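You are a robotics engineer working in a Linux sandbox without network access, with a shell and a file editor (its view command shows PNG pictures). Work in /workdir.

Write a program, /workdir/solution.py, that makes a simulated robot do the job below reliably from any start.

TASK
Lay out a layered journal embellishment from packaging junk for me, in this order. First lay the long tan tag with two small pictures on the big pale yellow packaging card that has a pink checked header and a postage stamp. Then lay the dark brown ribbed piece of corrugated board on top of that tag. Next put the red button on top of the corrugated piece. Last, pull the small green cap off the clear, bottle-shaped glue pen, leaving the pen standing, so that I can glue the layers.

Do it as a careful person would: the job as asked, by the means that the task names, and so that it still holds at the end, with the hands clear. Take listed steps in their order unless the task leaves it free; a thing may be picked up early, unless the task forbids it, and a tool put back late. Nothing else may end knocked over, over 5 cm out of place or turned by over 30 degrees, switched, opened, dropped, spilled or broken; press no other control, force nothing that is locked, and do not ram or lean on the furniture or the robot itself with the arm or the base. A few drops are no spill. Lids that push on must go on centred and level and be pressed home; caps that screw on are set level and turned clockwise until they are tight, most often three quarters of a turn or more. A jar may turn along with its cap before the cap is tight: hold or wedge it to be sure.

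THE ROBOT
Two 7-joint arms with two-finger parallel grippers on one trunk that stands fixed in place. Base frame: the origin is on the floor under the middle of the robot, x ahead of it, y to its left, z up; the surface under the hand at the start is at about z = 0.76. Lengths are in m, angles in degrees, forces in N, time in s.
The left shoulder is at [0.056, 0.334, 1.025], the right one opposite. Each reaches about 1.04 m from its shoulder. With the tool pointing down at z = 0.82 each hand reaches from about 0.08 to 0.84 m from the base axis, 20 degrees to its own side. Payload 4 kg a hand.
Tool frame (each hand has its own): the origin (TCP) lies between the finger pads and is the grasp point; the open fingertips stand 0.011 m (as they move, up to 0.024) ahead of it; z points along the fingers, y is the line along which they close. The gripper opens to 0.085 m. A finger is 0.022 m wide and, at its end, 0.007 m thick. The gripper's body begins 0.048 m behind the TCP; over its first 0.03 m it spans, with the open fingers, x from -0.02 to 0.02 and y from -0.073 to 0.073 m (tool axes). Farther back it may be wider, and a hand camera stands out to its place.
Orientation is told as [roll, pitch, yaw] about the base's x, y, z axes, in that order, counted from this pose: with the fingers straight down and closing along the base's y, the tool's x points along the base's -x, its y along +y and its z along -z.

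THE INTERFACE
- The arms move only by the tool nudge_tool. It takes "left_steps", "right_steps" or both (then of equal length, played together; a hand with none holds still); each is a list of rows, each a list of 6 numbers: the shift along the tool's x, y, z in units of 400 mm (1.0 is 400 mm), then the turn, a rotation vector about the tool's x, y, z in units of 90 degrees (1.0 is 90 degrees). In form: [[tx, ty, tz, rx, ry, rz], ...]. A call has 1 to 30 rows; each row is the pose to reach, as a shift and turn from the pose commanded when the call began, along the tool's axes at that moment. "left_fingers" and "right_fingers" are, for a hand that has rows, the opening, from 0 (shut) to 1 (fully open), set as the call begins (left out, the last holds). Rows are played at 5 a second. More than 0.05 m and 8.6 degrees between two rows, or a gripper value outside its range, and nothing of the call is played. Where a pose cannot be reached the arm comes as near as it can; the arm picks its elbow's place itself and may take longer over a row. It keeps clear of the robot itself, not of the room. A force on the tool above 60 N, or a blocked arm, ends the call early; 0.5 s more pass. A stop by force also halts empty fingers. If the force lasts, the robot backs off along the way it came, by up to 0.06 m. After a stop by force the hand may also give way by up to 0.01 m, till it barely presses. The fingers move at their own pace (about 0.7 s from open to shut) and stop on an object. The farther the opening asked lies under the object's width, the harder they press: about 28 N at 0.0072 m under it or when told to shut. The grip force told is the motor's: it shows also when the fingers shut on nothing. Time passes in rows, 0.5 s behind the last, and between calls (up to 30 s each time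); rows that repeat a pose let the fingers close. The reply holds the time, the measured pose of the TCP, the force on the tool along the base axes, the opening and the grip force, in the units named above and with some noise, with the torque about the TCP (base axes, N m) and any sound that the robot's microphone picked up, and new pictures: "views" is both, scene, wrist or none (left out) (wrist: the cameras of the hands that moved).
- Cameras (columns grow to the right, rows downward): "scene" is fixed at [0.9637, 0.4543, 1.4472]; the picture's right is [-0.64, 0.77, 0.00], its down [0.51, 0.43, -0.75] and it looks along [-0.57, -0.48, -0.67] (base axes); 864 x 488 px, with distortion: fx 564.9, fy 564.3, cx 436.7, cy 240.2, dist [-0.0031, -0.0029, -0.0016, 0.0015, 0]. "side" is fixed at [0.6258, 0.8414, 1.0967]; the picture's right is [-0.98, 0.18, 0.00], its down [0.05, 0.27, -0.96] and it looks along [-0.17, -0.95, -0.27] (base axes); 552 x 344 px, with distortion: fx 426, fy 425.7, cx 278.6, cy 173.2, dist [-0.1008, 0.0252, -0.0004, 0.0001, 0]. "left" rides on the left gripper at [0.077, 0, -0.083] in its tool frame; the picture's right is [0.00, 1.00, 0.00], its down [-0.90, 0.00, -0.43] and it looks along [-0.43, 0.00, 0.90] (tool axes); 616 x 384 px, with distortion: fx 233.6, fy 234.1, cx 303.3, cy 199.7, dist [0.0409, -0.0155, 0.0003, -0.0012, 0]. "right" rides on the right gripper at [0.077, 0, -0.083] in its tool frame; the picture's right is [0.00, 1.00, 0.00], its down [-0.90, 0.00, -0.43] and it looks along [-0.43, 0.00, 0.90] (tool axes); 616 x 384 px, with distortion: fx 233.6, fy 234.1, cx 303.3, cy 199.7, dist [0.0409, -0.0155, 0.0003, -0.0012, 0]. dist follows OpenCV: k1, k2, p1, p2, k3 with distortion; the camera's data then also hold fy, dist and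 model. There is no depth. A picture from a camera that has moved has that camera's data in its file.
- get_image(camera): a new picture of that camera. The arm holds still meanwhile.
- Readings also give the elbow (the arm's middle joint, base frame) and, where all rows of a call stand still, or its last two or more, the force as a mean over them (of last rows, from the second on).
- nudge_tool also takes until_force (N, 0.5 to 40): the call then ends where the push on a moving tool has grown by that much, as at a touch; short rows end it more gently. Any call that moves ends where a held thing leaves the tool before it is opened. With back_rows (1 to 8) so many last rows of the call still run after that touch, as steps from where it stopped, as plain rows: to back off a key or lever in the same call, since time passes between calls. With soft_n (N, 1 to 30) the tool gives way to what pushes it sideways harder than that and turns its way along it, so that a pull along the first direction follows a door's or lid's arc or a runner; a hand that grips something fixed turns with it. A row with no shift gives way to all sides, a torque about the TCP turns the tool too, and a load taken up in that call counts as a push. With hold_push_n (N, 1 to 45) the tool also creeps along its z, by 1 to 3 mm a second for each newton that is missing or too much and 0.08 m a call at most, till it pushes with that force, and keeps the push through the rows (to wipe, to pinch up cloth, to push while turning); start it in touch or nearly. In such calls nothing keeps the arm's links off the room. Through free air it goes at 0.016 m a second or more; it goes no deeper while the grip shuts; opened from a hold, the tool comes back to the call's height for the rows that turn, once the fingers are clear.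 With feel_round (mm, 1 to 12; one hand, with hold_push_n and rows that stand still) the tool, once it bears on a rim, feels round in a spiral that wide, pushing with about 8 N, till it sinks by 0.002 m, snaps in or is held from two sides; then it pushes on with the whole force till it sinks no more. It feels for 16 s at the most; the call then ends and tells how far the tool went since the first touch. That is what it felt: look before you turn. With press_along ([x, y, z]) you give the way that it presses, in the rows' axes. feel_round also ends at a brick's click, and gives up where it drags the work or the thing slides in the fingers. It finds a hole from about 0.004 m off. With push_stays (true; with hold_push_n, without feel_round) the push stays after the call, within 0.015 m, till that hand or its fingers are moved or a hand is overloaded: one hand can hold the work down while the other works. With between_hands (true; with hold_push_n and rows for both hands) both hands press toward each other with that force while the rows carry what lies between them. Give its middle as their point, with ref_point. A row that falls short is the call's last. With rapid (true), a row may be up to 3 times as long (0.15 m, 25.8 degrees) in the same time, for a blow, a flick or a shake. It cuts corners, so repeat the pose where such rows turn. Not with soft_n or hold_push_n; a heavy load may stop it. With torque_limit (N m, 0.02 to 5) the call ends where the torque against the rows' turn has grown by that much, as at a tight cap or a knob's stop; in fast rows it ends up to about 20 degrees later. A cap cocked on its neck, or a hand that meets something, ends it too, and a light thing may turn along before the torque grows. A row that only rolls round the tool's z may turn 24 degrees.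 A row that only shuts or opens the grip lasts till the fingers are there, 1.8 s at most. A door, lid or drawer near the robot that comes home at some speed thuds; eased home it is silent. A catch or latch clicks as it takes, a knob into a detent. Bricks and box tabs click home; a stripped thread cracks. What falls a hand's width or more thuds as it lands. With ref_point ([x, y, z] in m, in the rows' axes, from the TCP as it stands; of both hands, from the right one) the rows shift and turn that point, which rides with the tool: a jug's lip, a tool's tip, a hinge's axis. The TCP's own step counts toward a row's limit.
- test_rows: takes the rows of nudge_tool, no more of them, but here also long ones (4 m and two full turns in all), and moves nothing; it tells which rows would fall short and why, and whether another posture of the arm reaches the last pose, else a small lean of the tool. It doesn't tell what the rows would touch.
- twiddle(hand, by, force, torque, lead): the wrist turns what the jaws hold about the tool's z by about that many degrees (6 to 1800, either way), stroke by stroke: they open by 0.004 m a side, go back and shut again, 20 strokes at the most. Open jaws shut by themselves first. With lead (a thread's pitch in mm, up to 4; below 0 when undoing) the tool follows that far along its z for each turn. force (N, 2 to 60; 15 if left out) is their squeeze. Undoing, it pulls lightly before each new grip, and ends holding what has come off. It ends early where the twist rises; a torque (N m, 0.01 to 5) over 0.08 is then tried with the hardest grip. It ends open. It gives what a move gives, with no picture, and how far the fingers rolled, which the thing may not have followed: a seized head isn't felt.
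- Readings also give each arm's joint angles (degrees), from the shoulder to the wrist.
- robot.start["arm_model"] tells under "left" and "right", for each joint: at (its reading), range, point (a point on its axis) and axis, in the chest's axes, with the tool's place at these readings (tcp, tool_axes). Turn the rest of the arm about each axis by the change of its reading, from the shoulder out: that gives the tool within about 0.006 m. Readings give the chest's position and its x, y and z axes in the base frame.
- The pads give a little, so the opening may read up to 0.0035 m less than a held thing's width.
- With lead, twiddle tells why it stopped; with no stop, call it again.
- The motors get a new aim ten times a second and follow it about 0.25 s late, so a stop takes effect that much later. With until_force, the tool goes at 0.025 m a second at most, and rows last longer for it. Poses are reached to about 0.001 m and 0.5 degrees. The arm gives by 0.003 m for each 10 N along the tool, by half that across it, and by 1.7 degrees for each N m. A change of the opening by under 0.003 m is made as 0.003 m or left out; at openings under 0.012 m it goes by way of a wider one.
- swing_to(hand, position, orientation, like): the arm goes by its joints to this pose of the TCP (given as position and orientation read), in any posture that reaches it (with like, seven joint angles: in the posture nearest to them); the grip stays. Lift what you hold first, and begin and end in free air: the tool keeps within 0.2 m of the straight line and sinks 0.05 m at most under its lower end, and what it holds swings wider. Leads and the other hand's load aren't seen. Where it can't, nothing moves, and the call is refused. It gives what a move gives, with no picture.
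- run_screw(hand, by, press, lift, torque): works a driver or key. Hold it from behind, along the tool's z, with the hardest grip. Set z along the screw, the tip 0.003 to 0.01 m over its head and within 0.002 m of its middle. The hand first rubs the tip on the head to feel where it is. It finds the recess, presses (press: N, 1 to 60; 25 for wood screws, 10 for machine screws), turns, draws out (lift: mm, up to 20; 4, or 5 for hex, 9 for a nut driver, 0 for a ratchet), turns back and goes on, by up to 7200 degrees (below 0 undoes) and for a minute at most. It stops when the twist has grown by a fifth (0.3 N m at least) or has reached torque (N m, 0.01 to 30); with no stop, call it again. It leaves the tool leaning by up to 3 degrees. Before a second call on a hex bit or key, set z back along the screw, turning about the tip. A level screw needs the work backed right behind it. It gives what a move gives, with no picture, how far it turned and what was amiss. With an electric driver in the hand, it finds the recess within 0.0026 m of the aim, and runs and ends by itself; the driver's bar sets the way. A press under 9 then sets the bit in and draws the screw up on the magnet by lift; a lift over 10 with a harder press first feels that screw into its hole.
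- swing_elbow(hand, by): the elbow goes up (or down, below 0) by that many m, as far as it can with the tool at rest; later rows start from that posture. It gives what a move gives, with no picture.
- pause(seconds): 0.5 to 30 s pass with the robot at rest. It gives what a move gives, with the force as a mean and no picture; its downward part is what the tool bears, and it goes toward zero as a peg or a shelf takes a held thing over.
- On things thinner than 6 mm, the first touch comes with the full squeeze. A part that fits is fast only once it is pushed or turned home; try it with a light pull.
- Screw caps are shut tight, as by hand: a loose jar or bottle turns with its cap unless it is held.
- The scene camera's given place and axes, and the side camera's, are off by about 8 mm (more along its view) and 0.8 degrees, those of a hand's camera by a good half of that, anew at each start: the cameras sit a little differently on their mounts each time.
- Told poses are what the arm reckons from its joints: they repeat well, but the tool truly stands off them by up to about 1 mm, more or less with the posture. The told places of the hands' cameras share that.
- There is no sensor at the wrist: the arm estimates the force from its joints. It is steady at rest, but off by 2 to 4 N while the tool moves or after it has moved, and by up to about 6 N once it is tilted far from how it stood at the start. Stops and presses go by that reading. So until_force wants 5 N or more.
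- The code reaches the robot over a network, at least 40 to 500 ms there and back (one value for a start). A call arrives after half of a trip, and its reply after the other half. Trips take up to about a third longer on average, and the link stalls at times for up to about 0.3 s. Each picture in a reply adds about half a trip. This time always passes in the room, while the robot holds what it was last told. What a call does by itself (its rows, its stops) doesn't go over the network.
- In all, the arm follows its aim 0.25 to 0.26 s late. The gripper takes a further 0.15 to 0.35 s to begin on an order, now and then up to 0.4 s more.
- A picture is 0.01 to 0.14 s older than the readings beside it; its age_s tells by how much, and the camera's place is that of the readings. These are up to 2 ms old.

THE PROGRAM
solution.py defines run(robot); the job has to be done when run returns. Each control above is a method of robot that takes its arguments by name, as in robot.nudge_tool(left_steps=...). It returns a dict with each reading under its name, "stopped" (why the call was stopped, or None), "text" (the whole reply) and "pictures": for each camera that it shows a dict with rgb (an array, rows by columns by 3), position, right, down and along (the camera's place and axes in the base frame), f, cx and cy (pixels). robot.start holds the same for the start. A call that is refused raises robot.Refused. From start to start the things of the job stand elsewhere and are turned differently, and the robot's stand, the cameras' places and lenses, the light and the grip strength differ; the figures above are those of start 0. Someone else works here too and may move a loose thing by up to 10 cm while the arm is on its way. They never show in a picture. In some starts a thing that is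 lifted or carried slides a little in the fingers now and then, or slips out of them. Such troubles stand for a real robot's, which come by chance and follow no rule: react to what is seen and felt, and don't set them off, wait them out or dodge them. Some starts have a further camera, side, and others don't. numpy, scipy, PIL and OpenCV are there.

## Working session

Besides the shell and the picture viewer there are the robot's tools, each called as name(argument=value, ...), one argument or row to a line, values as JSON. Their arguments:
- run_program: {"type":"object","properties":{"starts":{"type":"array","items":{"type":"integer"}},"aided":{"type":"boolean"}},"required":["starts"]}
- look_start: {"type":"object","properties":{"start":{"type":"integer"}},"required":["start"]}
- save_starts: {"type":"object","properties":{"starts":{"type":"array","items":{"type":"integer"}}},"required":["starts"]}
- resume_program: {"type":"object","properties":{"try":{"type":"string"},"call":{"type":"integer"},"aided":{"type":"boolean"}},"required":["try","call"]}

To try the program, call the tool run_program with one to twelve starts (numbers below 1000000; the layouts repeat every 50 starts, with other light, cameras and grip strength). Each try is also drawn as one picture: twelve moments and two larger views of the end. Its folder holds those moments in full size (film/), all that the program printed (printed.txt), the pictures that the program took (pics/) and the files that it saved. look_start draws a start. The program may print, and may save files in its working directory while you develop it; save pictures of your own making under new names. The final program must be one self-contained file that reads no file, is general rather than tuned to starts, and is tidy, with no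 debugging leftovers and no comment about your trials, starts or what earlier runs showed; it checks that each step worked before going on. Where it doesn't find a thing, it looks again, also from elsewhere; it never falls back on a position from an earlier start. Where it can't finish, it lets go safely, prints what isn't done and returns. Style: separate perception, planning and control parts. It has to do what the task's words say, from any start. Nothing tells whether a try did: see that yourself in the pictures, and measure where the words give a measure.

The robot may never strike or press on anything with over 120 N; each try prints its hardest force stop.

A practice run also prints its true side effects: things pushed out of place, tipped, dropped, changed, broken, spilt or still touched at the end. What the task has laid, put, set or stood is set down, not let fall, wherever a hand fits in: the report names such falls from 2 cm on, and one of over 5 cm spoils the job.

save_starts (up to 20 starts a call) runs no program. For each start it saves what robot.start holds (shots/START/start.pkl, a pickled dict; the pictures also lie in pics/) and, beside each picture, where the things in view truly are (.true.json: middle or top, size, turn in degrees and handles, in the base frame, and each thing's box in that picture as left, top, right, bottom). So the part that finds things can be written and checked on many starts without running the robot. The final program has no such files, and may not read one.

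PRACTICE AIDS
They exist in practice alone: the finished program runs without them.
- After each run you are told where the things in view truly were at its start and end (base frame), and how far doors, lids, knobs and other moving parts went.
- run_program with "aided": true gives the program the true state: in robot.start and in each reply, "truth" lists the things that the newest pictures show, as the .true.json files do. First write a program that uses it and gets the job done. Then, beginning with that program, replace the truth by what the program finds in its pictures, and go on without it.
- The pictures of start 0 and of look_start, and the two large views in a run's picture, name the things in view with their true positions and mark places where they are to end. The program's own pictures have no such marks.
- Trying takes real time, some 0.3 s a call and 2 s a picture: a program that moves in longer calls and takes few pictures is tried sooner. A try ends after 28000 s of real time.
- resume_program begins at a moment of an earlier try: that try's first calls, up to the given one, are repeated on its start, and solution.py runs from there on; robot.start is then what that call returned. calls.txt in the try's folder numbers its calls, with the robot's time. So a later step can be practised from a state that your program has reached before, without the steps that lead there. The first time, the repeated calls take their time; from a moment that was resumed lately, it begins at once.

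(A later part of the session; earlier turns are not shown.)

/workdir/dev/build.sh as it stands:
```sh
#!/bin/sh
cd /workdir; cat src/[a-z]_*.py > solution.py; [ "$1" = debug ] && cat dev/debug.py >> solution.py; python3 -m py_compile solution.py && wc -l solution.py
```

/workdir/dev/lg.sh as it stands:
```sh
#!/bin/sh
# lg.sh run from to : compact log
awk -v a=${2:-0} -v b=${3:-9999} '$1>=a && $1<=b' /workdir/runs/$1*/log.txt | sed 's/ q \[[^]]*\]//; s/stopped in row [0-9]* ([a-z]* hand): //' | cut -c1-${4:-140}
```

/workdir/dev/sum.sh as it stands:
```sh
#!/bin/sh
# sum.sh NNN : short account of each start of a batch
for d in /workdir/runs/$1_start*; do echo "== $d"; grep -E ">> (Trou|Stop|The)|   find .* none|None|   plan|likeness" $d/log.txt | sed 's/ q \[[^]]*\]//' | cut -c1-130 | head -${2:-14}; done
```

```bash
cd /workdir && dev/build.sh debug && cat dev/lib.py && ls runs | tail -12
```

```text
1320 solution.py
import pickle,sys,json,time,glob
exec(''.join(open(f).read() for f in sorted(glob.glob('/workdir/src/[a-z]_*.py'))))
sys.path.insert(0,'/workdir/dev'); from mont import mont
np.set_printoptions(precision=4,suppress=True,linewidth=200)
NAMES={'tag':'finished kraft tag','card':'cream hang card with a checked header','corrugated piece':'piece of inked corrugated board','red button':'red button'}
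def true_place(shape,T):
    t=T.get(NAMES[shape.name])
    if t is None: return None
    c=np.array(t['centre']); a=t['yaw']
    if shape is TAG: return Place(Place(c,a).carry(np.array([-0.003,-0.002])),a-0.7)
    if shape is PIECE: return Place(Place(c,a+78).carry(np.array([-0.0003,-0.0068])),a+78)
    if shape is CARD: return Place(Place(c,a+90).carry(np.array([-0.011,0])),a+90)
    return Place(c,0)
def err(shape,p,t):
    return np.r_[t.local(at_height(p.centre,t.centre[2]))*1000,0 if shape is BUTTON else wrap(p.angle-t.angle,0,180 if shape is CARD else 360)]
def start_views(s):
    S=pickle.load(open(f'/workdir/shots/{s}/start.pkl','rb'))
    T={t['name']:t for c in('scene','left','right') for t in json.load(open(f'/workdir/shots/{s}/pics/000_{c}.true.json'))['things']}
    return [View(S['pictures'][h],Pose(np.array(S[h+'_position']),np.array(S[h+'_orientation'])),0.0853,np.zeros(6)) for h in('left','right')],T

def run_views(folder):
    """views of a debug run by call number"""
    import re
    V=pickle.load(open(folder+'/views.pkl','rb')); out={}
    files=sorted(f for f in glob.glob(folder+'/pics/*.png') if not f.split('/')[-1].startswith('000'))
    last={d['side']:d['mount'] for d in V}
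    for d,f in zip(V,files):
        pic=dict(d['pic']); pic['rgb']=cv2.imread(f)[...,::-1].copy()
        v=View(pic,Pose(*d['hand']),d['opening'],last[d['side']]); v.T=d['T']; v.file=f; v.n=d['n']; v.side=d['side']; out[d['n']]=v
    return out
def show_plan(plan,shape=None,places=(),scale=2):
    im=plan.rgb[...,::-1].copy(); im[~plan.seen]//=3
    ims=[im]
    if shape is not None:
        f=shape.colour(*plan.colour)*plan.seen
        ims.append(cv2.cvtColor(np.uint8(127+127*f),cv2.COLOR_GRAY2BGR))
    out=[]
    for im in ims:
        im=cv2.resize(im,None,fx=scale,fy=scale,interpolation=cv2.INTER_NEAREST)
        for p,c in zip(places,[(0,0,255),(0,255,0),(255,0,0)]):
            if p is None: continue
            pts=((p.carry(shape.outline)[:,:2]-plan.origin)/plan.cell+0.5)[:,::-1]*scale
            cv2.polylines(im,[np.int32(pts*16)],True,c,1,cv2.LINE_AA,4)
        out.append(im[::-1,::-1])
    return np.hstack(out)
018_start0
018_start4
019_start0
019_start1
019_start2
019_start3
020_start2
021_start2
022_start0
022_start2
022_start5
022_start6
```

run_program(
  starts=[6,3,7,8,9,10],
  aided=true,
)

```text
start 6: the program ran to its end; ended at 368 s after 169 calls; force stops 0; side effects: none; picture: runs/023_start6/film.png
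truly, at the start (base frame, m): finished kraft tag middle [0.442, 0.048, 0.761], turned 60.0 degrees; cream hang card with a checked header middle [0.727, 0.195, 0.762], turned -85.0 degrees; piece of inked corrugated board middle [0.562, 0.267, 0.761], turned -71.0 degrees; red button middle [0.577, 0.133, 0.761], turned 33.0 degrees; glue pen middle [0.786, 0.082, 0.818], turned -116.0 degrees; blue button middle [0.515, 0.32, 0.761], turned -90.0 degrees; barcode flap of the game carton middle [0.689, 0.402, 0.772], turned to -0.0 degrees (shut -5.0, open 150.0); blue side tab of the game carton middle [0.716, 0.319, 0.772], turned to -0.0 degrees (shut -5.0, open 150.0); long white offcut middle [0.724, 0.486, 0.76], turned -89.0 degrees; blank manila tag middle [0.71, 0.6, 0.76], turned -84.0 degrees; flattened game carton middle [0.824, 0.388, 0.77], turned -90.0 degrees; plain white card middle [0.753, 0.208, 0.76], turned -97.0 degrees; windmill postage stamp middle [0.803, 0.227, 0.763], turned -86.0 degrees
truly, at the end (base frame, m): finished kraft tag middle [0.731, 0.196, 0.764], turned 7.0 degrees; cream hang card with a checked header middle [0.728, 0.195, 0.762], turned -85.0 degrees; piece of inked corrugated board middle [0.726, 0.204, 0.764], turned -71.0 degrees; red button middle [0.724, 0.196, 0.767], turned 61.0 degrees; glue pen middle [0.785, 0.081, 0.818], turned -115.0 degrees; blue button middle [0.515, 0.32, 0.761], turned -90.0 degrees; short white slip of paper middle [0.6, -0.4, 0.76], its own corners [[0.591, -0.389, 0.76], [0.608, -0.411, 0.76], [0.612, -0.408, 0.76], [0.612, -0.408, 0.76]], 100% lying open; barcode flap of the game carton middle [0.689, 0.402, 0.771], turned to -0.6 degrees (shut -5.0, open 150.0); strip of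 white gauze middle [0.645, -0.23, 0.761], its own corners [[0.623, -0.16, 0.761], [0.631, -0.305, 0.76], [0.667, -0.302, 0.76], [0.657, -0.156, 0.762]], 96% lying open; long white offcut middle [0.724, 0.486, 0.76], turned -89.0 degrees; blue side tab of the game carton middle [0.717, 0.319, 0.771], turned to -0.3 degrees (shut -5.0, open 150.0); blank manila tag middle [0.71, 0.6, 0.76], turned -84.0 degrees
truly, parts that move: barcode flap of the game carton turns from -5 (shut) to 150 (open) degrees: -0 at the start, -0.6 to -0 on the way, -0.6 at the end; blue side tab of the game carton turns from -5 (shut) to 150 (open) degrees: -0 at the start, -0.3 to -0 on the way, -0.3 at the end; punch lever turns from 0 (shut) to 22 (open) degrees: -0 at the start, -0 to -0 on the way, -0 at the end; staple magazine turns from 0 (shut) to 4 (open) degrees: -0 at the start, -0 to -0 on the way, -0 at the end; stapler arm turns from 0 (shut) to 7 (open) degrees: -0 at the start, -0 to -0 on the way, -0 at the end
Done: looking over the table.
Done: laying the tag on the card.
Done: laying the corrugated piece on the tag.
Done: putting the red button on the piece.
Done: pulling the cap off the glue pen.
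Done: setting the cap down.
Done: checking the layers and clearing the hands.

start 3: the program ran to its end; ended at 523 s after 236 calls; force stops 0; side effects: none; picture: runs/023_start3/film.png
truly, at the start (base frame, m): finished kraft tag middle [0.513, -0.299, 0.761], turned -117.0 degrees; cream hang card with a checked header middle [0.727, 0.145, 0.762], turned -85.0 degrees; piece of inked corrugated board middle [0.58, 0.306, 0.761], turned -89.0 degrees; red button middle [0.595, 0.051, 0.761], turned -5.0 degrees; glue pen middle [0.786, 0.032, 0.818], turned -116.0 degrees; blue button middle [0.515, 0.27, 0.761], turned -90.0 degrees; strip of white gauze middle [0.645, -0.28, 0.761], its own corners [[0.623, -0.21, 0.761], [0.631, -0.355, 0.76], [0.667, -0.353, 0.76], [0.657, -0.206, 0.762]], 96% lying open; rose-gold stapler middle [0.729, -0.061, 0.774], turned 13.0 degrees; staple magazine middle [0.727, -0.05, 0.774], turned to -0.0 degrees (shut 0.0, open 4.0); strip of peeled liner middle [0.75, -0.18, 0.76], turned -90.0 degrees; barcode flap of the game carton middle [0.689, 0.352, 0.772], turned to -0.0 degrees (shut -5.0, open 150.0); stapler arm middle [0.73, -0.028, 0.774], turned to -0.0 degrees (shut 0.0, open 7.0); blue side tab of the game carton middle [0.717, 0.269, 0.772], turned to -0.0 degrees (shut -5.0, open 150.0); cap of the glue pen middle [0.785, 0.031, 0.871], turned -116.0 degrees; brown kraft card middle [0.76, -0.039, 0.76], turned -56.0 degrees; short white slip of paper middle [0.6, -0.45, 0.76], its own corners [[0.591, -0.439, 0.76], [0.607, -0.461, 0.76], [0.612, -0.458, 0.76], [0.612, -0.458, 0.76]], 100% lying open
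truly, at the end (base frame, m): finished kraft tag middle [0.717, 0.144, 0.763], turned 7.0 degrees; cream hang card with a checked header middle [0.728, 0.146, 0.762], turned -85.0 degrees; piece of inked corrugated board middle [0.712, 0.152, 0.764], turned -69.0 degrees; red button middle [0.71, 0.145, 0.767], turned 1.0 degrees; glue pen middle [0.786, 0.031, 0.818], turned -115.0 degrees; short white slip of paper middle [0.6, -0.45, 0.76], its own corners [[0.591, -0.439, 0.76], [0.607, -0.461, 0.76], [0.612, -0.458, 0.76], [0.612, -0.458, 0.76]], 100% lying open; blue button middle [0.515, 0.27, 0.761], turned -90.0 degrees; strip of white gauze middle [0.645, -0.28, 0.761], its own corners [[0.623, -0.21, 0.761], [0.631, -0.355, 0.76], [0.667, -0.353, 0.76], [0.657, -0.206, 0.762]], 96% lying open; barcode flap of the game carton middle [0.689, 0.352, 0.771], turned to -0.7 degrees (shut -5.0, open 150.0); long white offcut middle [0.724, 0.436, 0.76], turned -89.0 degrees; blank manila tag middle [0.71, 0.55, 0.76], turned -84.0 degrees; blue side tab of the game carton middle [0.717, 0.269, 0.771], turned to -0.3 degrees (shut -5.0, open 150.0)
truly, parts that move: staple magazine turns from 0 (shut) to 4 (open) degrees: -0 at the start, -0 to -0 on the way, -0 at the end; barcode flap of the game carton turns from -5 (shut) to 150 (open) degrees: -0 at the start, -0.7 to -0 on the way, -0.7 at the end; stapler arm turns from 0 (shut) to 7 (open) degrees: -0 at the start, -0 to -0 on the way, -0 at the end; blue side tab of the game carton turns from -5 (shut) to 150 (open) degrees: -0 at the start, -0.3 to -0 on the way, -0.3 at the end; punch lever turns from 0 (shut) to 22 (open) degrees: -0 at the start, -0 to -0 on the way, -0 at the end
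Done: looking over the table.
Done: laying the tag on the card.
Done: laying the corrugated piece on the tag.
Done: putting the red button on the piece.
Done: pulling the cap off the glue pen.
Done: setting the cap down.
Done: checking the layers and clearing the hands.

start 7: the program ran to its end; ended at 334 s after 167 calls; force stops 0; side effects: none; picture: runs/023_start7/film.png
truly, at the start (base frame, m): finished kraft tag middle [0.532, -0.2, 0.761], turned 56.0 degrees; cream hang card with a checked header middle [0.777, 0.145, 0.762], turned -85.0 degrees; piece of inked corrugated board middle [0.558, -0.068, 0.761], turned -62.0 degrees; red button middle [0.611, 0.058, 0.761], turned 123.0 degrees; glue pen middle [0.836, 0.032, 0.818], turned -116.0 degrees; blue button middle [0.565, 0.27, 0.761], turned -90.0 degrees; strip of white gauze middle [0.695, -0.28, 0.761], its own corners [[0.673, -0.21, 0.761], [0.681, -0.355, 0.76], [0.717, -0.353, 0.76], [0.707, -0.207, 0.762]], 96% lying open; blue side tab of the game carton middle [0.767, 0.269, 0.772], turned to -0.0 degrees (shut -5.0, open 150.0); barcode flap of the game carton middle [0.739, 0.352, 0.772], turned to -0.0 degrees (shut -5.0, open 150.0); cap of the glue pen middle [0.835, 0.031, 0.871], turned -116.0 degrees; plain white card middle [0.803, 0.157, 0.76], turned -97.0 degrees; short white slip of paper middle [0.65, -0.45, 0.76], its own corners [[0.641, -0.439, 0.76], [0.657, -0.461, 0.76], [0.662, -0.458, 0.76], [0.662, -0.458, 0.76]], 100% lying open; stapler arm middle [0.78, -0.028, 0.774], turned to -0.0 degrees (shut 0.0, open 7.0); windmill postage stamp middle [0.853, 0.177, 0.763], turned -86.0 degrees; staple magazine middle [0.777, -0.05, 0.774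], turned to -0.0 degrees (shut 0.0, open 4.0); strip of peeled liner middle [0.8, -0.18, 0.76], turned -90.0 degrees
truly, at the end (base frame, m): finished kraft tag middle [0.763, 0.138, 0.762], turned -174.0 degrees; cream hang card with a checked header middle [0.778, 0.143, 0.762], turned -85.0 degrees; piece of inked corrugated board middle [0.769, 0.144, 0.764], turned -71.0 degrees; red button middle [0.768, 0.139, 0.767], turned 157.0 degrees; glue pen middle [0.836, 0.028, 0.818], turned -112.0 degrees; blue button middle [0.565, 0.27, 0.761], turned -90.0 degrees; short white slip of paper middle [0.65, -0.45, 0.76], its own corners [[0.641, -0.439, 0.76], [0.657, -0.461, 0.76], [0.662, -0.458, 0.76], [0.662, -0.458, 0.76]], 100% lying open; strip of white gauze middle [0.695, -0.28, 0.761], its own corners [[0.673, -0.21, 0.761], [0.681, -0.355, 0.76], [0.717, -0.353, 0.76], [0.707, -0.207, 0.762]], 96% lying open; barcode flap of the game carton middle [0.738, 0.352, 0.771], turned to -0.5 degrees (shut -5.0, open 150.0); long white offcut middle [0.774, 0.436, 0.76], turned -89.0 degrees; blank manila tag middle [0.76, 0.55, 0.76], turned -84.0 degrees
truly, parts that move: blue side tab of the game carton turns from -5 (shut) to 150 (open) degrees: -0 at the start, -0.2 to -0 on the way, -0.2 at the end; barcode flap of the game carton turns from -5 (shut) to 150 (open) degrees: -0 at the start, -0.5 to -0 on the way, -0.5 at the end; stapler arm turns from 0 (shut) to 7 (open) degrees: -0 at the start, -0 to -0 on the way, -0 at the end; staple magazine turns from 0 (shut) to 4 (open) degrees: -0 at the start, -0 to -0 on the way, -0 at the end; punch lever turns from 0 (shut) to 22 (open) degrees: -0 at the start, -0 to -0 on the way, -0 at the end
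Done: looking over the table.
Done: laying the tag on the card.
Done: laying the corrugated piece on the tag.
Done: putting the red button on the piece.
Done: pulling the cap off the glue pen.
Done: setting the cap down.
Done: checking the layers and clearing the hands.

start 8: the program ran to its end; ended at 339 s after 173 calls; force stops 0; side effects: none; picture: runs/023_start8/film.png
truly, at the start (base frame, m): finished kraft tag middle [0.612, -0.168, 0.761], turned -106.0 degrees; cream hang card with a checked header middle [0.777, 0.145, 0.762], turned -85.0 degrees; piece of inked corrugated board middle [0.613, 0.061, 0.761], turned -79.0 degrees; red button middle [0.615, 0.253, 0.761], turned -139.0 degrees; glue pen middle [0.836, 0.032, 0.818], turned -116.0 degrees; strip of white gauze middle [0.695, -0.28, 0.761], its own corners [[0.673, -0.21, 0.761], [0.681, -0.355, 0.76], [0.717, -0.353, 0.76], [0.707, -0.207, 0.762]], 96% lying open; rose-gold stapler middle [0.779, -0.061, 0.774], turned 13.0 degrees; blue button middle [0.565, 0.27, 0.761], turned -90.0 degrees; staple magazine middle [0.777, -0.05, 0.774], turned to -0.0 degrees (shut 0.0, open 4.0); strip of peeled liner middle [0.8, -0.18, 0.76], turned -90.0 degrees; stapler arm middle [0.78, -0.028, 0.774], turned to -0.0 degrees (shut 0.0, open 7.0); short white slip of paper middle [0.65, -0.45, 0.76], its own corners [[0.641, -0.439, 0.76], [0.657, -0.461, 0.76], [0.662, -0.458, 0.76], [0.662, -0.458, 0.76]], 100% lying open; cap of the glue pen middle [0.835, 0.031, 0.871], turned -116.0 degrees; brown kraft card middle [0.81, -0.039, 0.76], turned -56.0 degrees; punch lever middle [0.855, -0.37, 0.81], turned to -0.0 degrees (shut 0.0, open 22.0); pale yellow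 card middle [0.872, -0.128, 0.76], turned -96.0 degrees
truly, at the end (base frame, m): finished kraft tag middle [0.767, 0.141, 0.763], turned 8.0 degrees; cream hang card with a checked header middle [0.778, 0.145, 0.762], turned -85.0 degrees; piece of inked corrugated board middle [0.761, 0.145, 0.764], turned -70.0 degrees; red button middle [0.759, 0.137, 0.767], turned -124.0 degrees; glue pen middle [0.836, 0.031, 0.818], turned -116.0 degrees; blue button middle [0.565, 0.27, 0.761], turned -90.0 degrees; short white slip of paper middle [0.65, -0.45, 0.76], its own corners [[0.641, -0.439, 0.76], [0.657, -0.461, 0.76], [0.662, -0.458, 0.76], [0.662, -0.458, 0.76]], 100% lying open; strip of white gauze middle [0.695, -0.28, 0.761], its own corners [[0.673, -0.21, 0.761], [0.681, -0.355, 0.76], [0.717, -0.353, 0.76], [0.707, -0.207, 0.762]], 96% lying open; barcode flap of the game carton middle [0.739, 0.352, 0.771], turned to -0.6 degrees (shut -5.0, open 150.0); long white offcut middle [0.774, 0.436, 0.76], turned -89.0 degrees; blank manila tag middle [0.76, 0.55, 0.76], turned -84.0 degrees
truly, parts that move: staple magazine turns from 0 (shut) to 4 (open) degrees: -0 at the start, -0 to -0 on the way, -0 at the end; stapler arm turns from 0 (shut) to 7 (open) degrees: -0 at the start, -0 to -0 on the way, -0 at the end; punch lever turns from 0 (shut) to 22 (open) degrees: -0 at the start, -0 to -0 on the way, -0 at the end; barcode flap of the game carton turns from -5 (shut) to 150 (open) degrees: -0 at the start, -0.6 to -0 on the way, -0.6 at the end; blue side tab of the game carton turns from -5 (shut) to 150 (open) degrees: -0 at the start, -0.3 to -0 on the way, -0.3 at the end
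Done: looking over the table.
Done: laying the tag on the card.
Done: laying the corrugated piece on the tag.
Done: putting the red button on the piece.
Done: pulling the cap off the glue pen.
Done: setting the cap down.
Done: checking the layers and clearing the hands.

start 9: the program ran to its end; ended at 465 s after 215 calls; force stops 0; side effects: none; picture: runs/023_start9/film.png
truly, at the start (base frame, m): finished kraft tag middle [0.434, -0.27, 0.761], turned -91.0 degrees; cream hang card with a checked header middle [0.727, 0.095, 0.762], turned -85.0 degrees; piece of inked corrugated board middle [0.575, -0.133, 0.761], turned 37.0 degrees; red button middle [0.531, 0.032, 0.761], turned -70.0 degrees; glue pen middle [0.786, -0.018, 0.818], turned -116.0 degrees; strip of white gauze middle [0.645, -0.33, 0.761], its own corners [[0.623, -0.26, 0.761], [0.631, -0.405, 0.76], [0.667, -0.403, 0.76], [0.657, -0.256, 0.762]], 96% lying open; blue button middle [0.515, 0.22, 0.761], turned -90.0 degrees; short white slip of paper middle [0.6, -0.5, 0.76], its own corners [[0.591, -0.489, 0.76], [0.607, -0.511, 0.76], [0.612, -0.508, 0.76], [0.612, -0.508, 0.76]], 100% lying open; strip of peeled liner middle [0.75, -0.23, 0.76], turned -90.0 degrees; rose-gold stapler middle [0.729, -0.111, 0.774], turned 13.0 degrees; staple magazine middle [0.727, -0.1, 0.774], turned to -0.0 degrees (shut 0.0, open 4.0); stapler arm middle [0.73, -0.078, 0.774], turned to -0.0 degrees (shut 0.0, open 7.0); punch lever middle [0.805, -0.42, 0.81], turned to -0.0 degrees (shut 0.0, open 22.0); one-hole punch middle [0.79, -0.42, 0.78], turned -90.0 degrees; brown kraft card middle [0.76, -0.089, 0.76], turned -56.0 degrees; blue side tab of the game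 carton middle [0.717, 0.219, 0.772], turned to -0.0 degrees (shut -5.0, open 150.0)
truly, at the end (base frame, m): finished kraft tag middle [0.717, 0.091, 0.763], turned 8.0 degrees; cream hang card with a checked header middle [0.728, 0.095, 0.762], turned -85.0 degrees; piece of inked corrugated board middle [0.71, 0.085, 0.764], turned 110.0 degrees; red button middle [0.71, 0.089, 0.767], turned -30.0 degrees; glue pen middle [0.787, -0.019, 0.818], turned -116.0 degrees; short white slip of paper middle [0.6, -0.5, 0.76], its own corners [[0.591, -0.489, 0.76], [0.607, -0.511, 0.76], [0.612, -0.508, 0.76], [0.612, -0.508, 0.76]], 100% lying open; blue button middle [0.515, 0.22, 0.761], turned -90.0 degrees; strip of white gauze middle [0.645, -0.33, 0.761], its own corners [[0.623, -0.26, 0.761], [0.631, -0.405, 0.76], [0.667, -0.403, 0.76], [0.657, -0.256, 0.762]], 96% lying open; barcode flap of the game carton middle [0.689, 0.302, 0.771], turned to -0.6 degrees (shut -5.0, open 150.0); blank manila tag middle [0.71, 0.5, 0.76], turned -84.0 degrees; long white offcut middle [0.724, 0.386, 0.76], turned -89.0 degrees; punch lever middle [0.805, -0.42, 0.81], turned to -0.0 degrees (shut 0.0, open 22.0); blue side tab of the game carton middle [0.717, 0.219, 0.771], turned to -0.3 degrees (shut -5.0, open 150.0)
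truly, parts that move: staple magazine turns from 0 (shut) to 4 (open) degrees: -0 at the start, -0 to -0 on the way, -0 at the end; stapler arm turns from 0 (shut) to 7 (open) degrees: -0 at the start, -0 to -0 on the way, -0 at the end; punch lever turns from 0 (shut) to 22 (open) degrees: -0 at the start, -0 to -0 on the way, -0 at the end; blue side tab of the game carton turns from -5 (shut) to 150 (open) degrees: -0 at the start, -0.3 to -0 on the way, -0.3 at the end; barcode flap of the game carton turns from -5 (shut) to 150 (open) degrees: -0 at the start, -0.6 to -0 on the way, -0.6 at the end
Done: looking over the table.
Done: laying the tag on the card.
Trouble: the left hand fell short: stopped in row 6 (left hand): the held thing left the tool; the commanded pose is now the measured one.
Trouble: the left hand fell short: stopped in row 7 (left hand): the held thing left the tool; the commanded pose is now the measured one.
Done: laying the corrugated piece on the tag.
Done: putting the red button on the piece.
Done: pulling the cap off the glue pen.
Done: setting the cap down.
Done: checking the layers and clearing the hands.

start 10: the program ran to its end; ended at 369 s after 183 calls; force stops 0; side effects: none; picture: runs/023_start10/film.png
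truly, at the start (base frame, m): finished kraft tag middle [0.451, -0.205, 0.761], turned 147.0 degrees; cream hang card with a checked header middle [0.727, 0.195, 0.762], turned -85.0 degrees; piece of inked corrugated board middle [0.551, -0.016, 0.761], turned 22.0 degrees; red button middle [0.45, 0.197, 0.761], turned 172.0 degrees; glue pen middle [0.786, 0.082, 0.818], turned -116.0 degrees; blue button middle [0.515, 0.32, 0.761], turned -90.0 degrees; blue side tab of the game carton middle [0.717, 0.319, 0.772], turned to -0.0 degrees (shut -5.0, open 150.0); strip of white gauze middle [0.645, -0.23, 0.761], its own corners [[0.623, -0.16, 0.761], [0.631, -0.305, 0.76], [0.667, -0.303, 0.76], [0.657, -0.156, 0.762]], 96% lying open; barcode flap of the game carton middle [0.689, 0.402, 0.772], turned to -0.0 degrees (shut -5.0, open 150.0); cap of the glue pen middle [0.785, 0.081, 0.871], turned -116.0 degrees; plain white card middle [0.753, 0.207, 0.76], turned -97.0 degrees; rose-gold stapler middle [0.729, -0.011, 0.774], turned 13.0 degrees; staple magazine middle [0.727, 0.0, 0.774], turned to -0.0 degrees (shut 0.0, open 4.0); strip of peeled liner middle [0.75, -0.13, 0.76], turned -90.0 degrees; stapler arm middle [0.73, 0.022, 0.774], turned to -0.0 degrees (shut 0.0, open 7.0); short white slip of paper middle [0.6, -0.4, 0.76], its own corners [[0.591, -0.389, 0.76], [0.607, -0.411, 0.76], [0.612, -0.408, 0.76], [0.612, -0.408, 0.76]], 100% lying open
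truly, at the end (base frame, m): finished kraft tag middle [0.711, 0.194, 0.762], turned -174.0 degrees; cream hang card with a checked header middle [0.728, 0.195, 0.762], turned -84.0 degrees; piece of inked corrugated board middle [0.714, 0.187, 0.764], turned 108.0 degrees; red button middle [0.715, 0.191, 0.767], turned -161.0 degrees; glue pen middle [0.787, 0.081, 0.818], turned -116.0 degrees; blue button middle [0.515, 0.32, 0.761], turned -90.0 degrees; short white slip of paper middle [0.6, -0.4, 0.76], its own corners [[0.591, -0.389, 0.76], [0.607, -0.411, 0.76], [0.612, -0.408, 0.76], [0.612, -0.408, 0.76]], 100% lying open; barcode flap of the game carton middle [0.689, 0.402, 0.771], turned to -0.6 degrees (shut -5.0, open 150.0); strip of white gauze middle [0.645, -0.23, 0.761], its own corners [[0.623, -0.16, 0.761], [0.631, -0.305, 0.76], [0.667, -0.303, 0.76], [0.657, -0.156, 0.762]], 96% lying open; long white offcut middle [0.724, 0.486, 0.76], turned -89.0 degrees; blue side tab of the game carton middle [0.717, 0.319, 0.771], turned to -0.3 degrees (shut -5.0, open 150.0); blank manila tag middle [0.71, 0.6, 0.76], turned -84.0 degrees
truly, parts that move: blue side tab of the game carton turns from -5 (shut) to 150 (open) degrees: -0 at the start, -0.3 to -0 on the way, -0.3 at the end; barcode flap of the game carton turns from -5 (shut) to 150 (open) degrees: -0 at the start, -0.6 to -0 on the way, -0.6 at the end; staple magazine turns from 0 (shut) to 4 (open) degrees: -0 at the start, -0 to -0 on the way, -0 at the end; stapler arm turns from 0 (shut) to 7 (open) degrees: -0 at the start, -0 to -0 on the way, -0 at the end; punch lever turns from 0 (shut) to 22 (open) degrees: -0 at the start, -0 to -0 on the way, -0 at the end
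Done: looking over the table.
Done: laying the tag on the card.
Trouble: the left hand fell short: stopped in row 11 (left hand): the held thing left the tool; the commanded pose is now the measured one.
Done: laying the corrugated piece on the tag.
Done: putting the red button on the piece.
Done: pulling the cap off the glue pen.
Done: setting the cap down.
Done: checking the layers and clearing the hands.
```

```bash
cd /workdir && dev/sum.sh 023; grep -n "left the tool" runs/023*/log.txt | cut -c1-160
```

```text
== /workdir/runs/023_start10
 34    plan ('right', 0.066, [[0.454, -0.204, 236.997], [0.431, -0.232, 223.317]])
 43    plan ('right', 0.066, [[0.429, -0.231, 222.074], [0.38, -0.275, 222.074]])
 94 >> Trouble: the left hand fell short: stopped in row 11 (left hand): the held thing left the tool; the commanded pose is now t
174    likeness 0.9851469397544861
== /workdir/runs/023_start3
 34    plan ('right', 0.066, [[0.512, -0.297, 512.963], [0.402, -0.286, 556.283]])
 43    plan ('right', 0.044, [[0.401, -0.292, 467.56], [0.4, -0.286, 467.56]])
 52    plan ('right', 0.044, [[0.396, -0.285, 286.653], [0.397, -0.291, 286.653]])
 61    plan ('right', 0.044, [[0.397, -0.291, 286.578], [0.402, -0.308, 286.578]])
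 70    plan ('right', 0.044, [[0.402, -0.309, 286.311], [0.415, -0.355, 286.311]])
 79    plan ('right', 0.044, [[0.415, -0.357, 286.272], [0.425, -0.391, 286.272]])
 88    plan ('right', 0.066, [[0.426, -0.392, 376.822], [0.453, -0.378, 399.322]])
 97    plan ('right', 0.044, [[0.451, -0.377, 488.319], [0.399, -0.311, 488.319]])
106    plan ('right', 0.066, [[0.395, -0.312, 395.303], [0.404, -0.304, 404.303]])
115    plan ('right', 0.044, [[0.405, -0.304, 492.479], [0.376, -0.273, 492.479]])
227    likeness 0.9652804732322693
== /workdir/runs/023_start6
 34    plan ('right', 0.066, [[0.443, 0.046, 329.728], [0.48, -0.03, 262.228]])
 43    plan ('right', 0.066, [[0.473, -0.03, 623.426], [0.449, -0.078, 582.926]])
 52    plan ('right', 0.066, [[0.447, -0.074, 583.839], [0.377, -0.141, 583.839]])
160    likeness 0.9363412857055664
== /workdir/runs/023_start7
 35    plan ('right', 0.044, [[0.532, -0.202, 236.554], [0.519, -0.222, 236.554]])
 44    plan ('right', 0.066, [[0.522, -0.225, 145.2], [0.427, -0.23, 221.7]])
158    likeness 0.9234503507614136
== /workdir/runs/023_start8
 35    plan ('right', 0.066, [[0.613, -0.165, 524.127], [0.497, -0.132, 524.127]])
 45    plan ('right', 0.066, [[0.497, -0.134, 524.922], [0.429, -0.148, 578.922]])
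 54    plan ('right', 0.066, [[0.436, -0.156, 579.334], [0.427, -0.163, 579.334]])
164    likeness 0.9741308093070984
== /workdir/runs/023_start9
 34    plan ('right', 0.066, [[0.433, -0.264, 539.127], [0.379, -0.286, 584.127]])
 43    plan ('right', 0.066, [[0.477, -0.35, 541.732], [0.432, -0.366, 577.732]])
 52    plan ('right', 0.044, [[0.435, -0.372, 488.765], [0.378, -0.302, 488.765]])
102 >> Trouble: the left hand fell short: stopped in row 6 (left hand): the held thing left the tool; the commanded pose is now th
122 >> Trouble: the left hand fell short: stopped in row 7 (left hand): the held thing left the tool; the commanded pose is now th
206    likeness 0.9715176820755005
runs/023_start10/log.txt:108: 94 t227 move<carry<stack l [0.5577, 0.168, 0.7999] [0, 0, -177] Fz 0.7 w 0.0329 0.0 q [31, 46, 22, 90, -21, 49, -4] stopped in row
runs/023_start10/log.txt:110: 94 >> Trouble: the left hand fell short: stopped in row 11 (left hand): the held thing left the tool; the commanded pose is now th
runs/023_start9/log.txt:119:102 t250 move<carry<stack l [0.5674, -0.0322, 0.8013] [0, 0, 151] Fz 0.1 w 0.0319 0.1 q [41, 56, 13, 63, -12, 62, 0] stopped in row 
runs/023_start9/log.txt:121:102 >> Trouble: the left hand fell short: stopped in row 6 (left hand): the held thing left the tool; the commanded pose is now the 
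runs/023_start9/log.txt:142:122 t295 move<carry<stack l [0.5534, 0.0694, 0.8006] [0, 0, -172] Fz -0.7 w 0.0323 0.1 q [39, 49, 20, 81, -19, 54, -22] stopped in r
runs/023_start9/log.txt:144:122 >> Trouble: the left hand fell short: stopped in row 7 (left hand): the held thing left the tool; the commanded pose is now the 
```

View /workdir/runs/023_start9/film.png

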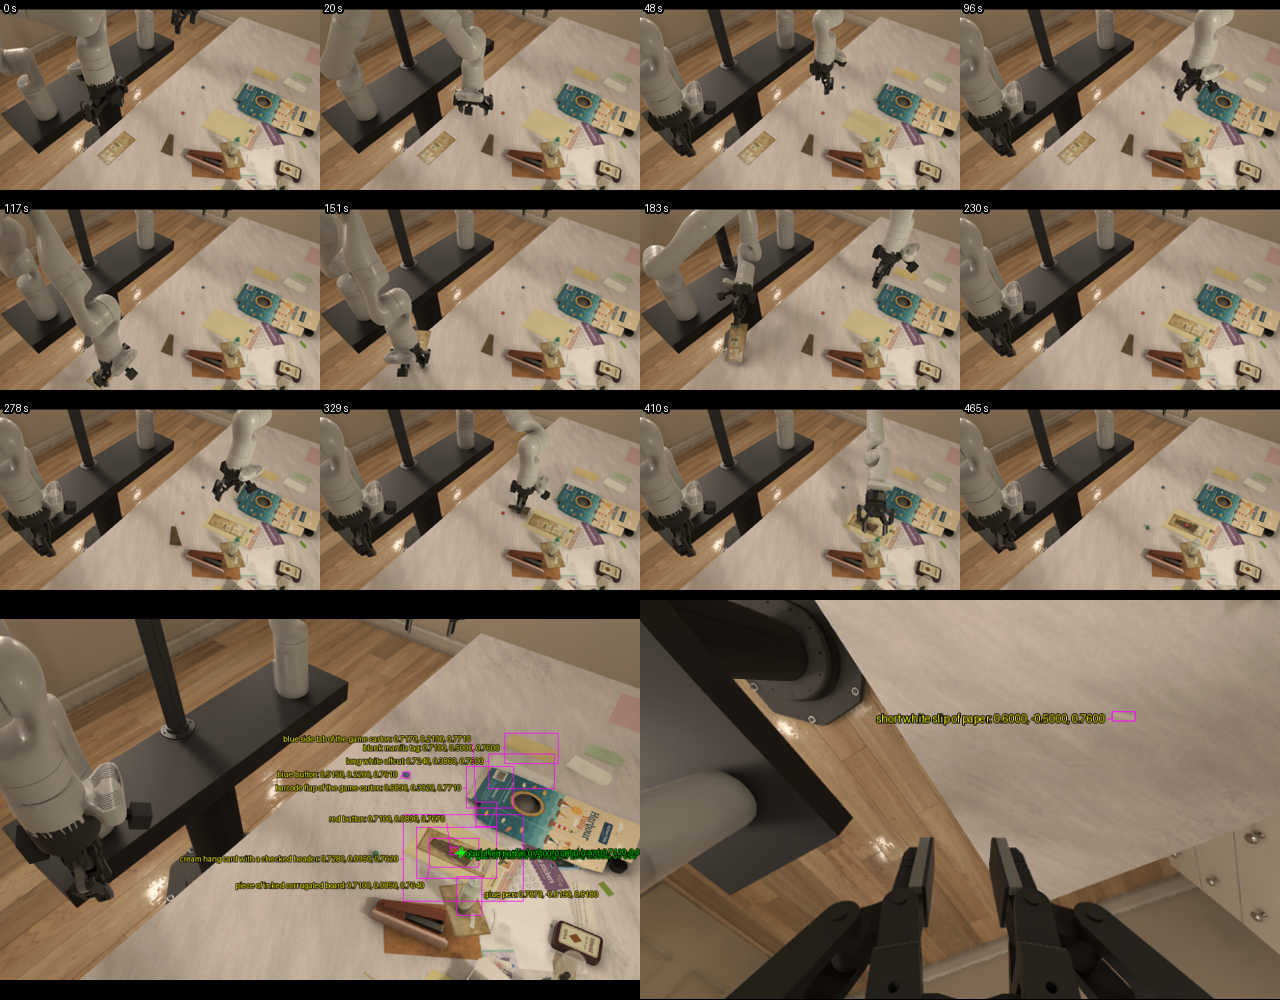

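```bash
cd /workdir && dev/lg.sh 023_start9 96 135 125 | grep -v "find card\|travel" | head -50; ls runs/022_start5; cat runs/022_start5/printed.txt | head; grep -n -A8 "left the tool" runs/022_start5/log.txt | cut -c1-150 | head -20
```

```text
 96 t240 set_fingers<hover<pick l [0.582, -0.1317, 0.8102] [0, 0, 115] Fz -0.6 w 0.0524 0.0 
 97 t242 move<touch_down<pick l [0.5803, -0.1354, 0.7888] [0, 0, 115] Fz -1.0 w 0.0524 0.0 
 98 t244 touch_down<pick<stack l [0.582, -0.1353, 0.7808] [0, 0, 115] Fz -0.6 w 0.0524 0.0 the force on the tool changed by a
 99 t245 move<pick<stack l [0.5812, -0.136, 0.7828] [0, 0, 115] Fz -0.6 w 0.0524 0.1 
100 t247 set_fingers<pick<stack l [0.5814, -0.1358, 0.7829] [0, 0, 115] Fz 1.2 w 0.0392 20.2 
101 t248 move<rise<pick l [0.5811, -0.1356, 0.8] [0, 0, 115] Fz -0.8 w 0.0392 20.3 
101       ~ piece of inked [0.575, -0.133, 0.778] 37.0 1 [0.775, 0.781]
102 t250 move<carry<stack l [0.5674, -0.0322, 0.8013] [0, 0, 151] Fz 0.1 w 0.0319 0.1 the held thing left the tool; the comma
102       ~ piece of inked [0.57, -0.09, 0.761] 54.0 1 [0.758, 0.764]
102 >> Trouble: the left hand fell short: the held thing left the tool; the commanded pose is now the measured one.
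103 t252 recover<attempt<run r [0.3996, -0.4401, 1.0504] [0, 0, -120] Fz -1.0 w 0.0851 0.0 
104 t253 swing<park<recover r [0.4003, -0.44, 0.9997] [0, 0, -120] Fz -0.6 w 0.0851 0.1 
105 t255 recover<attempt<run l [0.5672, -0.0324, 0.8514] [0, 0, 151] Fz 0.0 w 0.0319 0.1 
106 t257 park<recover<attempt l [0.4994, -0.0325, 0.9702] [0, 0, 151] Fz -2.2 w 0.0319 0.0 
107 t262 swing<park<recover l [0.4001, 0.4396, 1.0003] [0, 0, 120] Fz -0.3 w 0.0319 0.0 
109    find corrugated piece 0.14 [0.576, -0.087, 0.76] 132 err [-1.3, -0.0] 0.2
110 t268 park<free_arm<look_over r [0.4992, -0.0546, 0.9705] [0, 0, -150] Fz -0.7 w 0.0851 0.0 
111 t273 swing<park<free_arm r [0.4, -0.4404, 1.0004] [0, 0, -120] Fz -1.2 w 0.0851 0.1 
113    find tag 0.14 [0.713, 0.09, 0.762] 7 err [-2.5, 0.8] -0.0
115    find corrugated piece 0.04 [0.576, -0.09, 0.76] 132 err [-4.0, 2.1] -0.0
116 t285 set_fingers<hover<pick l [0.5758, -0.087, 0.8113] [0, 0, 132] Fz -0.7 w 0.0519 0.0 
117 t286 move<touch_down<pick l [0.5763, -0.0894, 0.7895] [0, 0, 132] Fz -1.2 w 0.0519 0.0 
118 t288 touch_down<pick<stack l [0.5766, -0.0897, 0.7808] [0, 0, 132] Fz 1.0 w 0.0519 1.1 the force on the tool changed by a
119 t289 move<pick<stack l [0.5756, -0.0904, 0.782] [0, 0, 132] Fz 1.0 w 0.0519 0.1 
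120 t292 set_fingers<pick<stack l [0.576, -0.0907, 0.783] [0, 0, 132] Fz 2.5 w 0.0392 20.7 
121 t293 move<rise<pick l [0.576, -0.0908, 0.8004] [0, 0, 132] Fz -1.0 w 0.0392 20.4 
121       ~ piece of inked [0.569, -0.089, 0.778] 53.0 1 [0.775, 0.782]
122 t295 move<carry<stack l [0.5534, 0.0694, 0.8006] [0, 0, -172] Fz -0.7 w 0.0323 0.1 the held thing left the tool; the comm
122       ~ piece of inked [0.583, 0.078, 0.761] 120.0 1 [0.758, 0.764]
122 >> Trouble: the left hand fell short: the held thing left the tool; the commanded pose is now the measured one.
123 t297 recover<attempt<run r [0.3996, -0.4404, 1.0502] [0, 0, -120] Fz -1.3 w 0.0851 0.1 
124 t298 swing<park<recover r [0.4001, -0.4395, 1.0001] [0, 0, -120] Fz 0.1 w 0.0851 0.1 
125 t300 recover<attempt<run l [0.5543, 0.069, 0.8515] [0, 0, -172] Fz -0.3 w 0.0323 0.0 
126 t302 park<recover<attempt l [0.4993, 0.0697, 0.9687] [0, 0, -172] Fz -1.0 w 0.0323 0.1 
127 t308 swing<park<recover l [0.3997, 0.4404, 1.0] [0, 0, 120] Fz -0.3 w 0.0323 0.1 
129    find corrugated piece 0.14 [0.584, 0.082, 0.76] 198 err [-2.0, 3.4] 0.0
131    find tag 0.14 [0.713, 0.09, 0.762] 7 err [-2.2, 0.9] -0.1
133    find corrugated piece 0.04 [0.585, 0.082, 0.76] 198 err [-2.9, 3.1] 0.1
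134 t321 set_fingers<hover<pick l [0.5853, 0.081, 0.811] [0, 0, -162] Fz -0.8 w 0.0524 0.1 
135 t322 move<touch_down<pick l [0.5852, 0.0834, 0.7892] [0, 0, -162] Fz -0.5 w 0.0524 0.0 
calls.txt
film
film.png
log.txt
pics
printed.txt
solution.py
views.pkl
Done: looking over the table.
Done: laying the tag on the card.
Done: laying the corrugated piece on the tag.
Done: putting the red button on the piece.
Done: pulling the cap off the glue pen.
Trouble: the right hand fell short: stopped in row 11 (right hand): the held thing left the tool; the commanded pose is now the measured one.
Done: setting the cap down.
Done: checking the layers and clearing the hands.
170:147 t351 move<put_cap_down<attempt r [0.5964, -0.0359, 0.8242] [0, 45, -125] Fz 0.2 w 0.0037 0.1 q [-15, 56, -47, 109, -30, -9, 81] stopped in row
171-147       ~ cap of the glu [0.719, -0.045, 0.766] 109.0 98 [0.755, 0.776]
172:147 >> Trouble: the right hand fell short: stopped in row 11 (right hand): the held thing left the tool; the commanded pose is now the measured on
173-148 t353 recover<attempt<run r [0.5761, -0.0653, 0.8594] [0, 45, -125] Fz -1.2 w 0.0037 0.0 q [-20, 50, -49, 114, -30, -6, 80] 
174-148       ~ cap of the glu [0.718, -0.04, 0.765] 108.0 95 [0.756, 0.775]
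175-149 t355 park<recover<attempt r [0.5, -0.0647, 0.9696] [0, 45, -125] Fz 1.0 w 0.0037 0.1 q [-26, 27, -56, 121, -35, 5, 71] 
176-150 t359 swing<park<recover r [0.4003, -0.4407, 1.0] [0, 0, -120] Fz -0.2 w 0.0037 0.1 q [-26, 10, -8, 104, 2, 66, 76] 
177-151 t361 recover<attempt<run l [0.784, -0.0165, 0.8211] [0, 70, 120] Fz -0.7 w 0.0337 25.4 q [-15, 84, -56, 72, -63, 13, 139] stopped in row 3 (le
178-152 t362 set_fingers<recover<attempt l [0.784, -0.0164, 0.8211] [0, 70, 120] Fz -1.3 w 0.0488 0.1 q [-15, 84, -56, 72, -63, 13, 139] 
179-153 t364 recover<attempt<run l [0.7601, 0.0235, 0.8384] [-1, 70, 120] Fz 1.0 w 0.0488 0.1 q [-22, 82, -59, 80, -62, 11, 141] 
180-154 t367 park<recover<attempt l [0.5005, 0.0252, 0.9705] [-1, 70, 120] Fz -0.7 w 0.0488 0.1 q [-36, 88, -98, 133, -41, -44, 119] 
```

```bash
cd /workdir && cat dev/t_plan.py; dev/lg.sh 023_start3 30 125 125 | grep "find tag\|plan"
```

```text
exec(open('/workdir/dev/lib.py').read())
for s in range(30):
    views,T=start_views(s); edge=T[NAMES['card']]['centre'][0]-0.377
    M=TableMap(edge); P=M.origin+np.stack(np.meshgrid(np.arange(M.bare.shape[0]),np.arange(M.bare.shape[1]),indexing='ij'),-1)*M.CELL
    M.bare=(P[...,0]<edge+0.31)&(np.abs(P[...,1])<0.55)&~((P[...,0]>edge+0.27)&(P[...,1]>0.03))
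    b=np.uint8(M.bare)
    for sh in(PIECE,BUTTON):
        cv2.fillPoly(b,[np.int32((true_place(sh,T).carry(sh.outline)[:,1::-1]-M.origin[::-1])/M.CELL)],0)
    M.bare=b>0; gap=M.clearance(); tag=true_place(TAG,T); line='%2d d=%.3f y=%.2f a=%4.0f '%(s,tag.centre[0]-edge,tag.centre[1],wrap(tag.angle,0,180)); t=time.process_time()
    for k in range(9):
        if ready_to_grip(tag,edge): line+='ready'; break
        st=plan_push(tag,edge,gap)
        if st is None: line+='NONE'; break
        e=st.course[-1]; turn=e[2]-st.course[0,2]; tag=Place(np.r_[e[:2],TABLE],tag.angle+turn)
        line+='[%s %s h%d %dmm %+d°] '%(st.side[0],'S' if st.opening<0.05 else 'L',wrap(st.course[0,2]),6*(len(st.course)-1),turn)
    print(line,'%.1fs'%(time.process_time()-t))
 32    find tag 0.14 [0.513, -0.296, 0.76] 243 err [-0.0, 0.2] -0.5
 34    find tag 0.14 [0.512, -0.297, 0.76] 243 err [0.3, 0.2] -0.5
 34    plan ('right', 0.066, [[0.512, -0.297, 512.963], [0.402, -0.286, 556.283]])
 36    find tag 0.04 [0.513, -0.296, 0.76] 243 err [-0.8, -0.1] -0.1
 43    find tag 0.14 [0.401, -0.292, 0.76] 288 err [-1.5, 3.2] -0.9
 43    plan ('right', 0.044, [[0.401, -0.292, 467.56], [0.4, -0.286, 467.56]])
 45    find tag 0.04 [0.401, -0.293, 0.76] 288 err [-0.7, 2.9] -1.0
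 52    find tag 0.14 [0.396, -0.285, 0.76] 287 err [-1.7, 2.6] -0.8
 52    plan ('right', 0.044, [[0.396, -0.285, 286.653], [0.397, -0.291, 286.653]])
 54    find tag 0.04 [0.396, -0.284, 0.76] 287 err [-2.7, 3.0] -0.9
 61    find tag 0.14 [0.397, -0.291, 0.76] 287 err [-1.6, 2.9] -0.9
 61    plan ('right', 0.044, [[0.397, -0.291, 286.578], [0.402, -0.308, 286.578]])
 63    find tag 0.04 [0.397, -0.29, 0.76] 286 err [-2.4, 3.1] -1.1
 70    find tag 0.14 [0.402, -0.309, 0.76] 286 err [-1.5, 2.5] -0.2
 70    plan ('right', 0.044, [[0.402, -0.309, 286.311], [0.415, -0.355, 286.311]])
 72    find tag 0.04 [0.402, -0.308, 0.76] 286 err [-2.4, 2.7] -0.2
 79    find tag 0.14 [0.415, -0.357, 0.76] 286 err [-1.1, 3.0] -0.2
 79    plan ('right', 0.044, [[0.415, -0.357, 286.272], [0.425, -0.391, 286.272]])
 81    find tag 0.04 [0.415, -0.356, 0.76] 286 err [-1.9, 2.7] -0.2
 88    find tag 0.14 [0.426, -0.392, 0.76] 287 err [-0.9, 2.1] -0.7
 88    plan ('right', 0.066, [[0.426, -0.392, 376.822], [0.453, -0.378, 399.322]])
 90    find tag 0.04 [0.426, -0.392, 0.76] 287 err [-1.0, 1.7] -0.7
 97    find tag 0.14 [0.451, -0.377, 0.76] 308 err [-0.1, 1.0] -0.2
 97    plan ('right', 0.044, [[0.451, -0.377, 488.319], [0.399, -0.311, 488.319]])
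 99    find tag 0.04 [0.452, -0.377, 0.76] 308 err [0.7, 0.9] -0.2
106    find tag 0.14 [0.395, -0.312, 0.76] 305 err [-0.1, 2.3] -1.2
106    plan ('right', 0.066, [[0.395, -0.312, 395.303], [0.404, -0.304, 404.303]])
108    find tag 0.04 [0.396, -0.312, 0.76] 305 err [0.4, 2.3] -1.3
115    find tag 0.14 [0.405, -0.304, 0.76] 312 err [1.1, 0.6] -1.0
115    plan ('right', 0.044, [[0.405, -0.304, 492.479], [0.376, -0.273, 492.479]])
117    find tag 0.04 [0.405, -0.304, 0.76] 312 err [1.5, 1.0] -1.1
124    find tag 0.14 [0.373, -0.275, 0.76] 309 err [1.0, 1.0] -0.5
```

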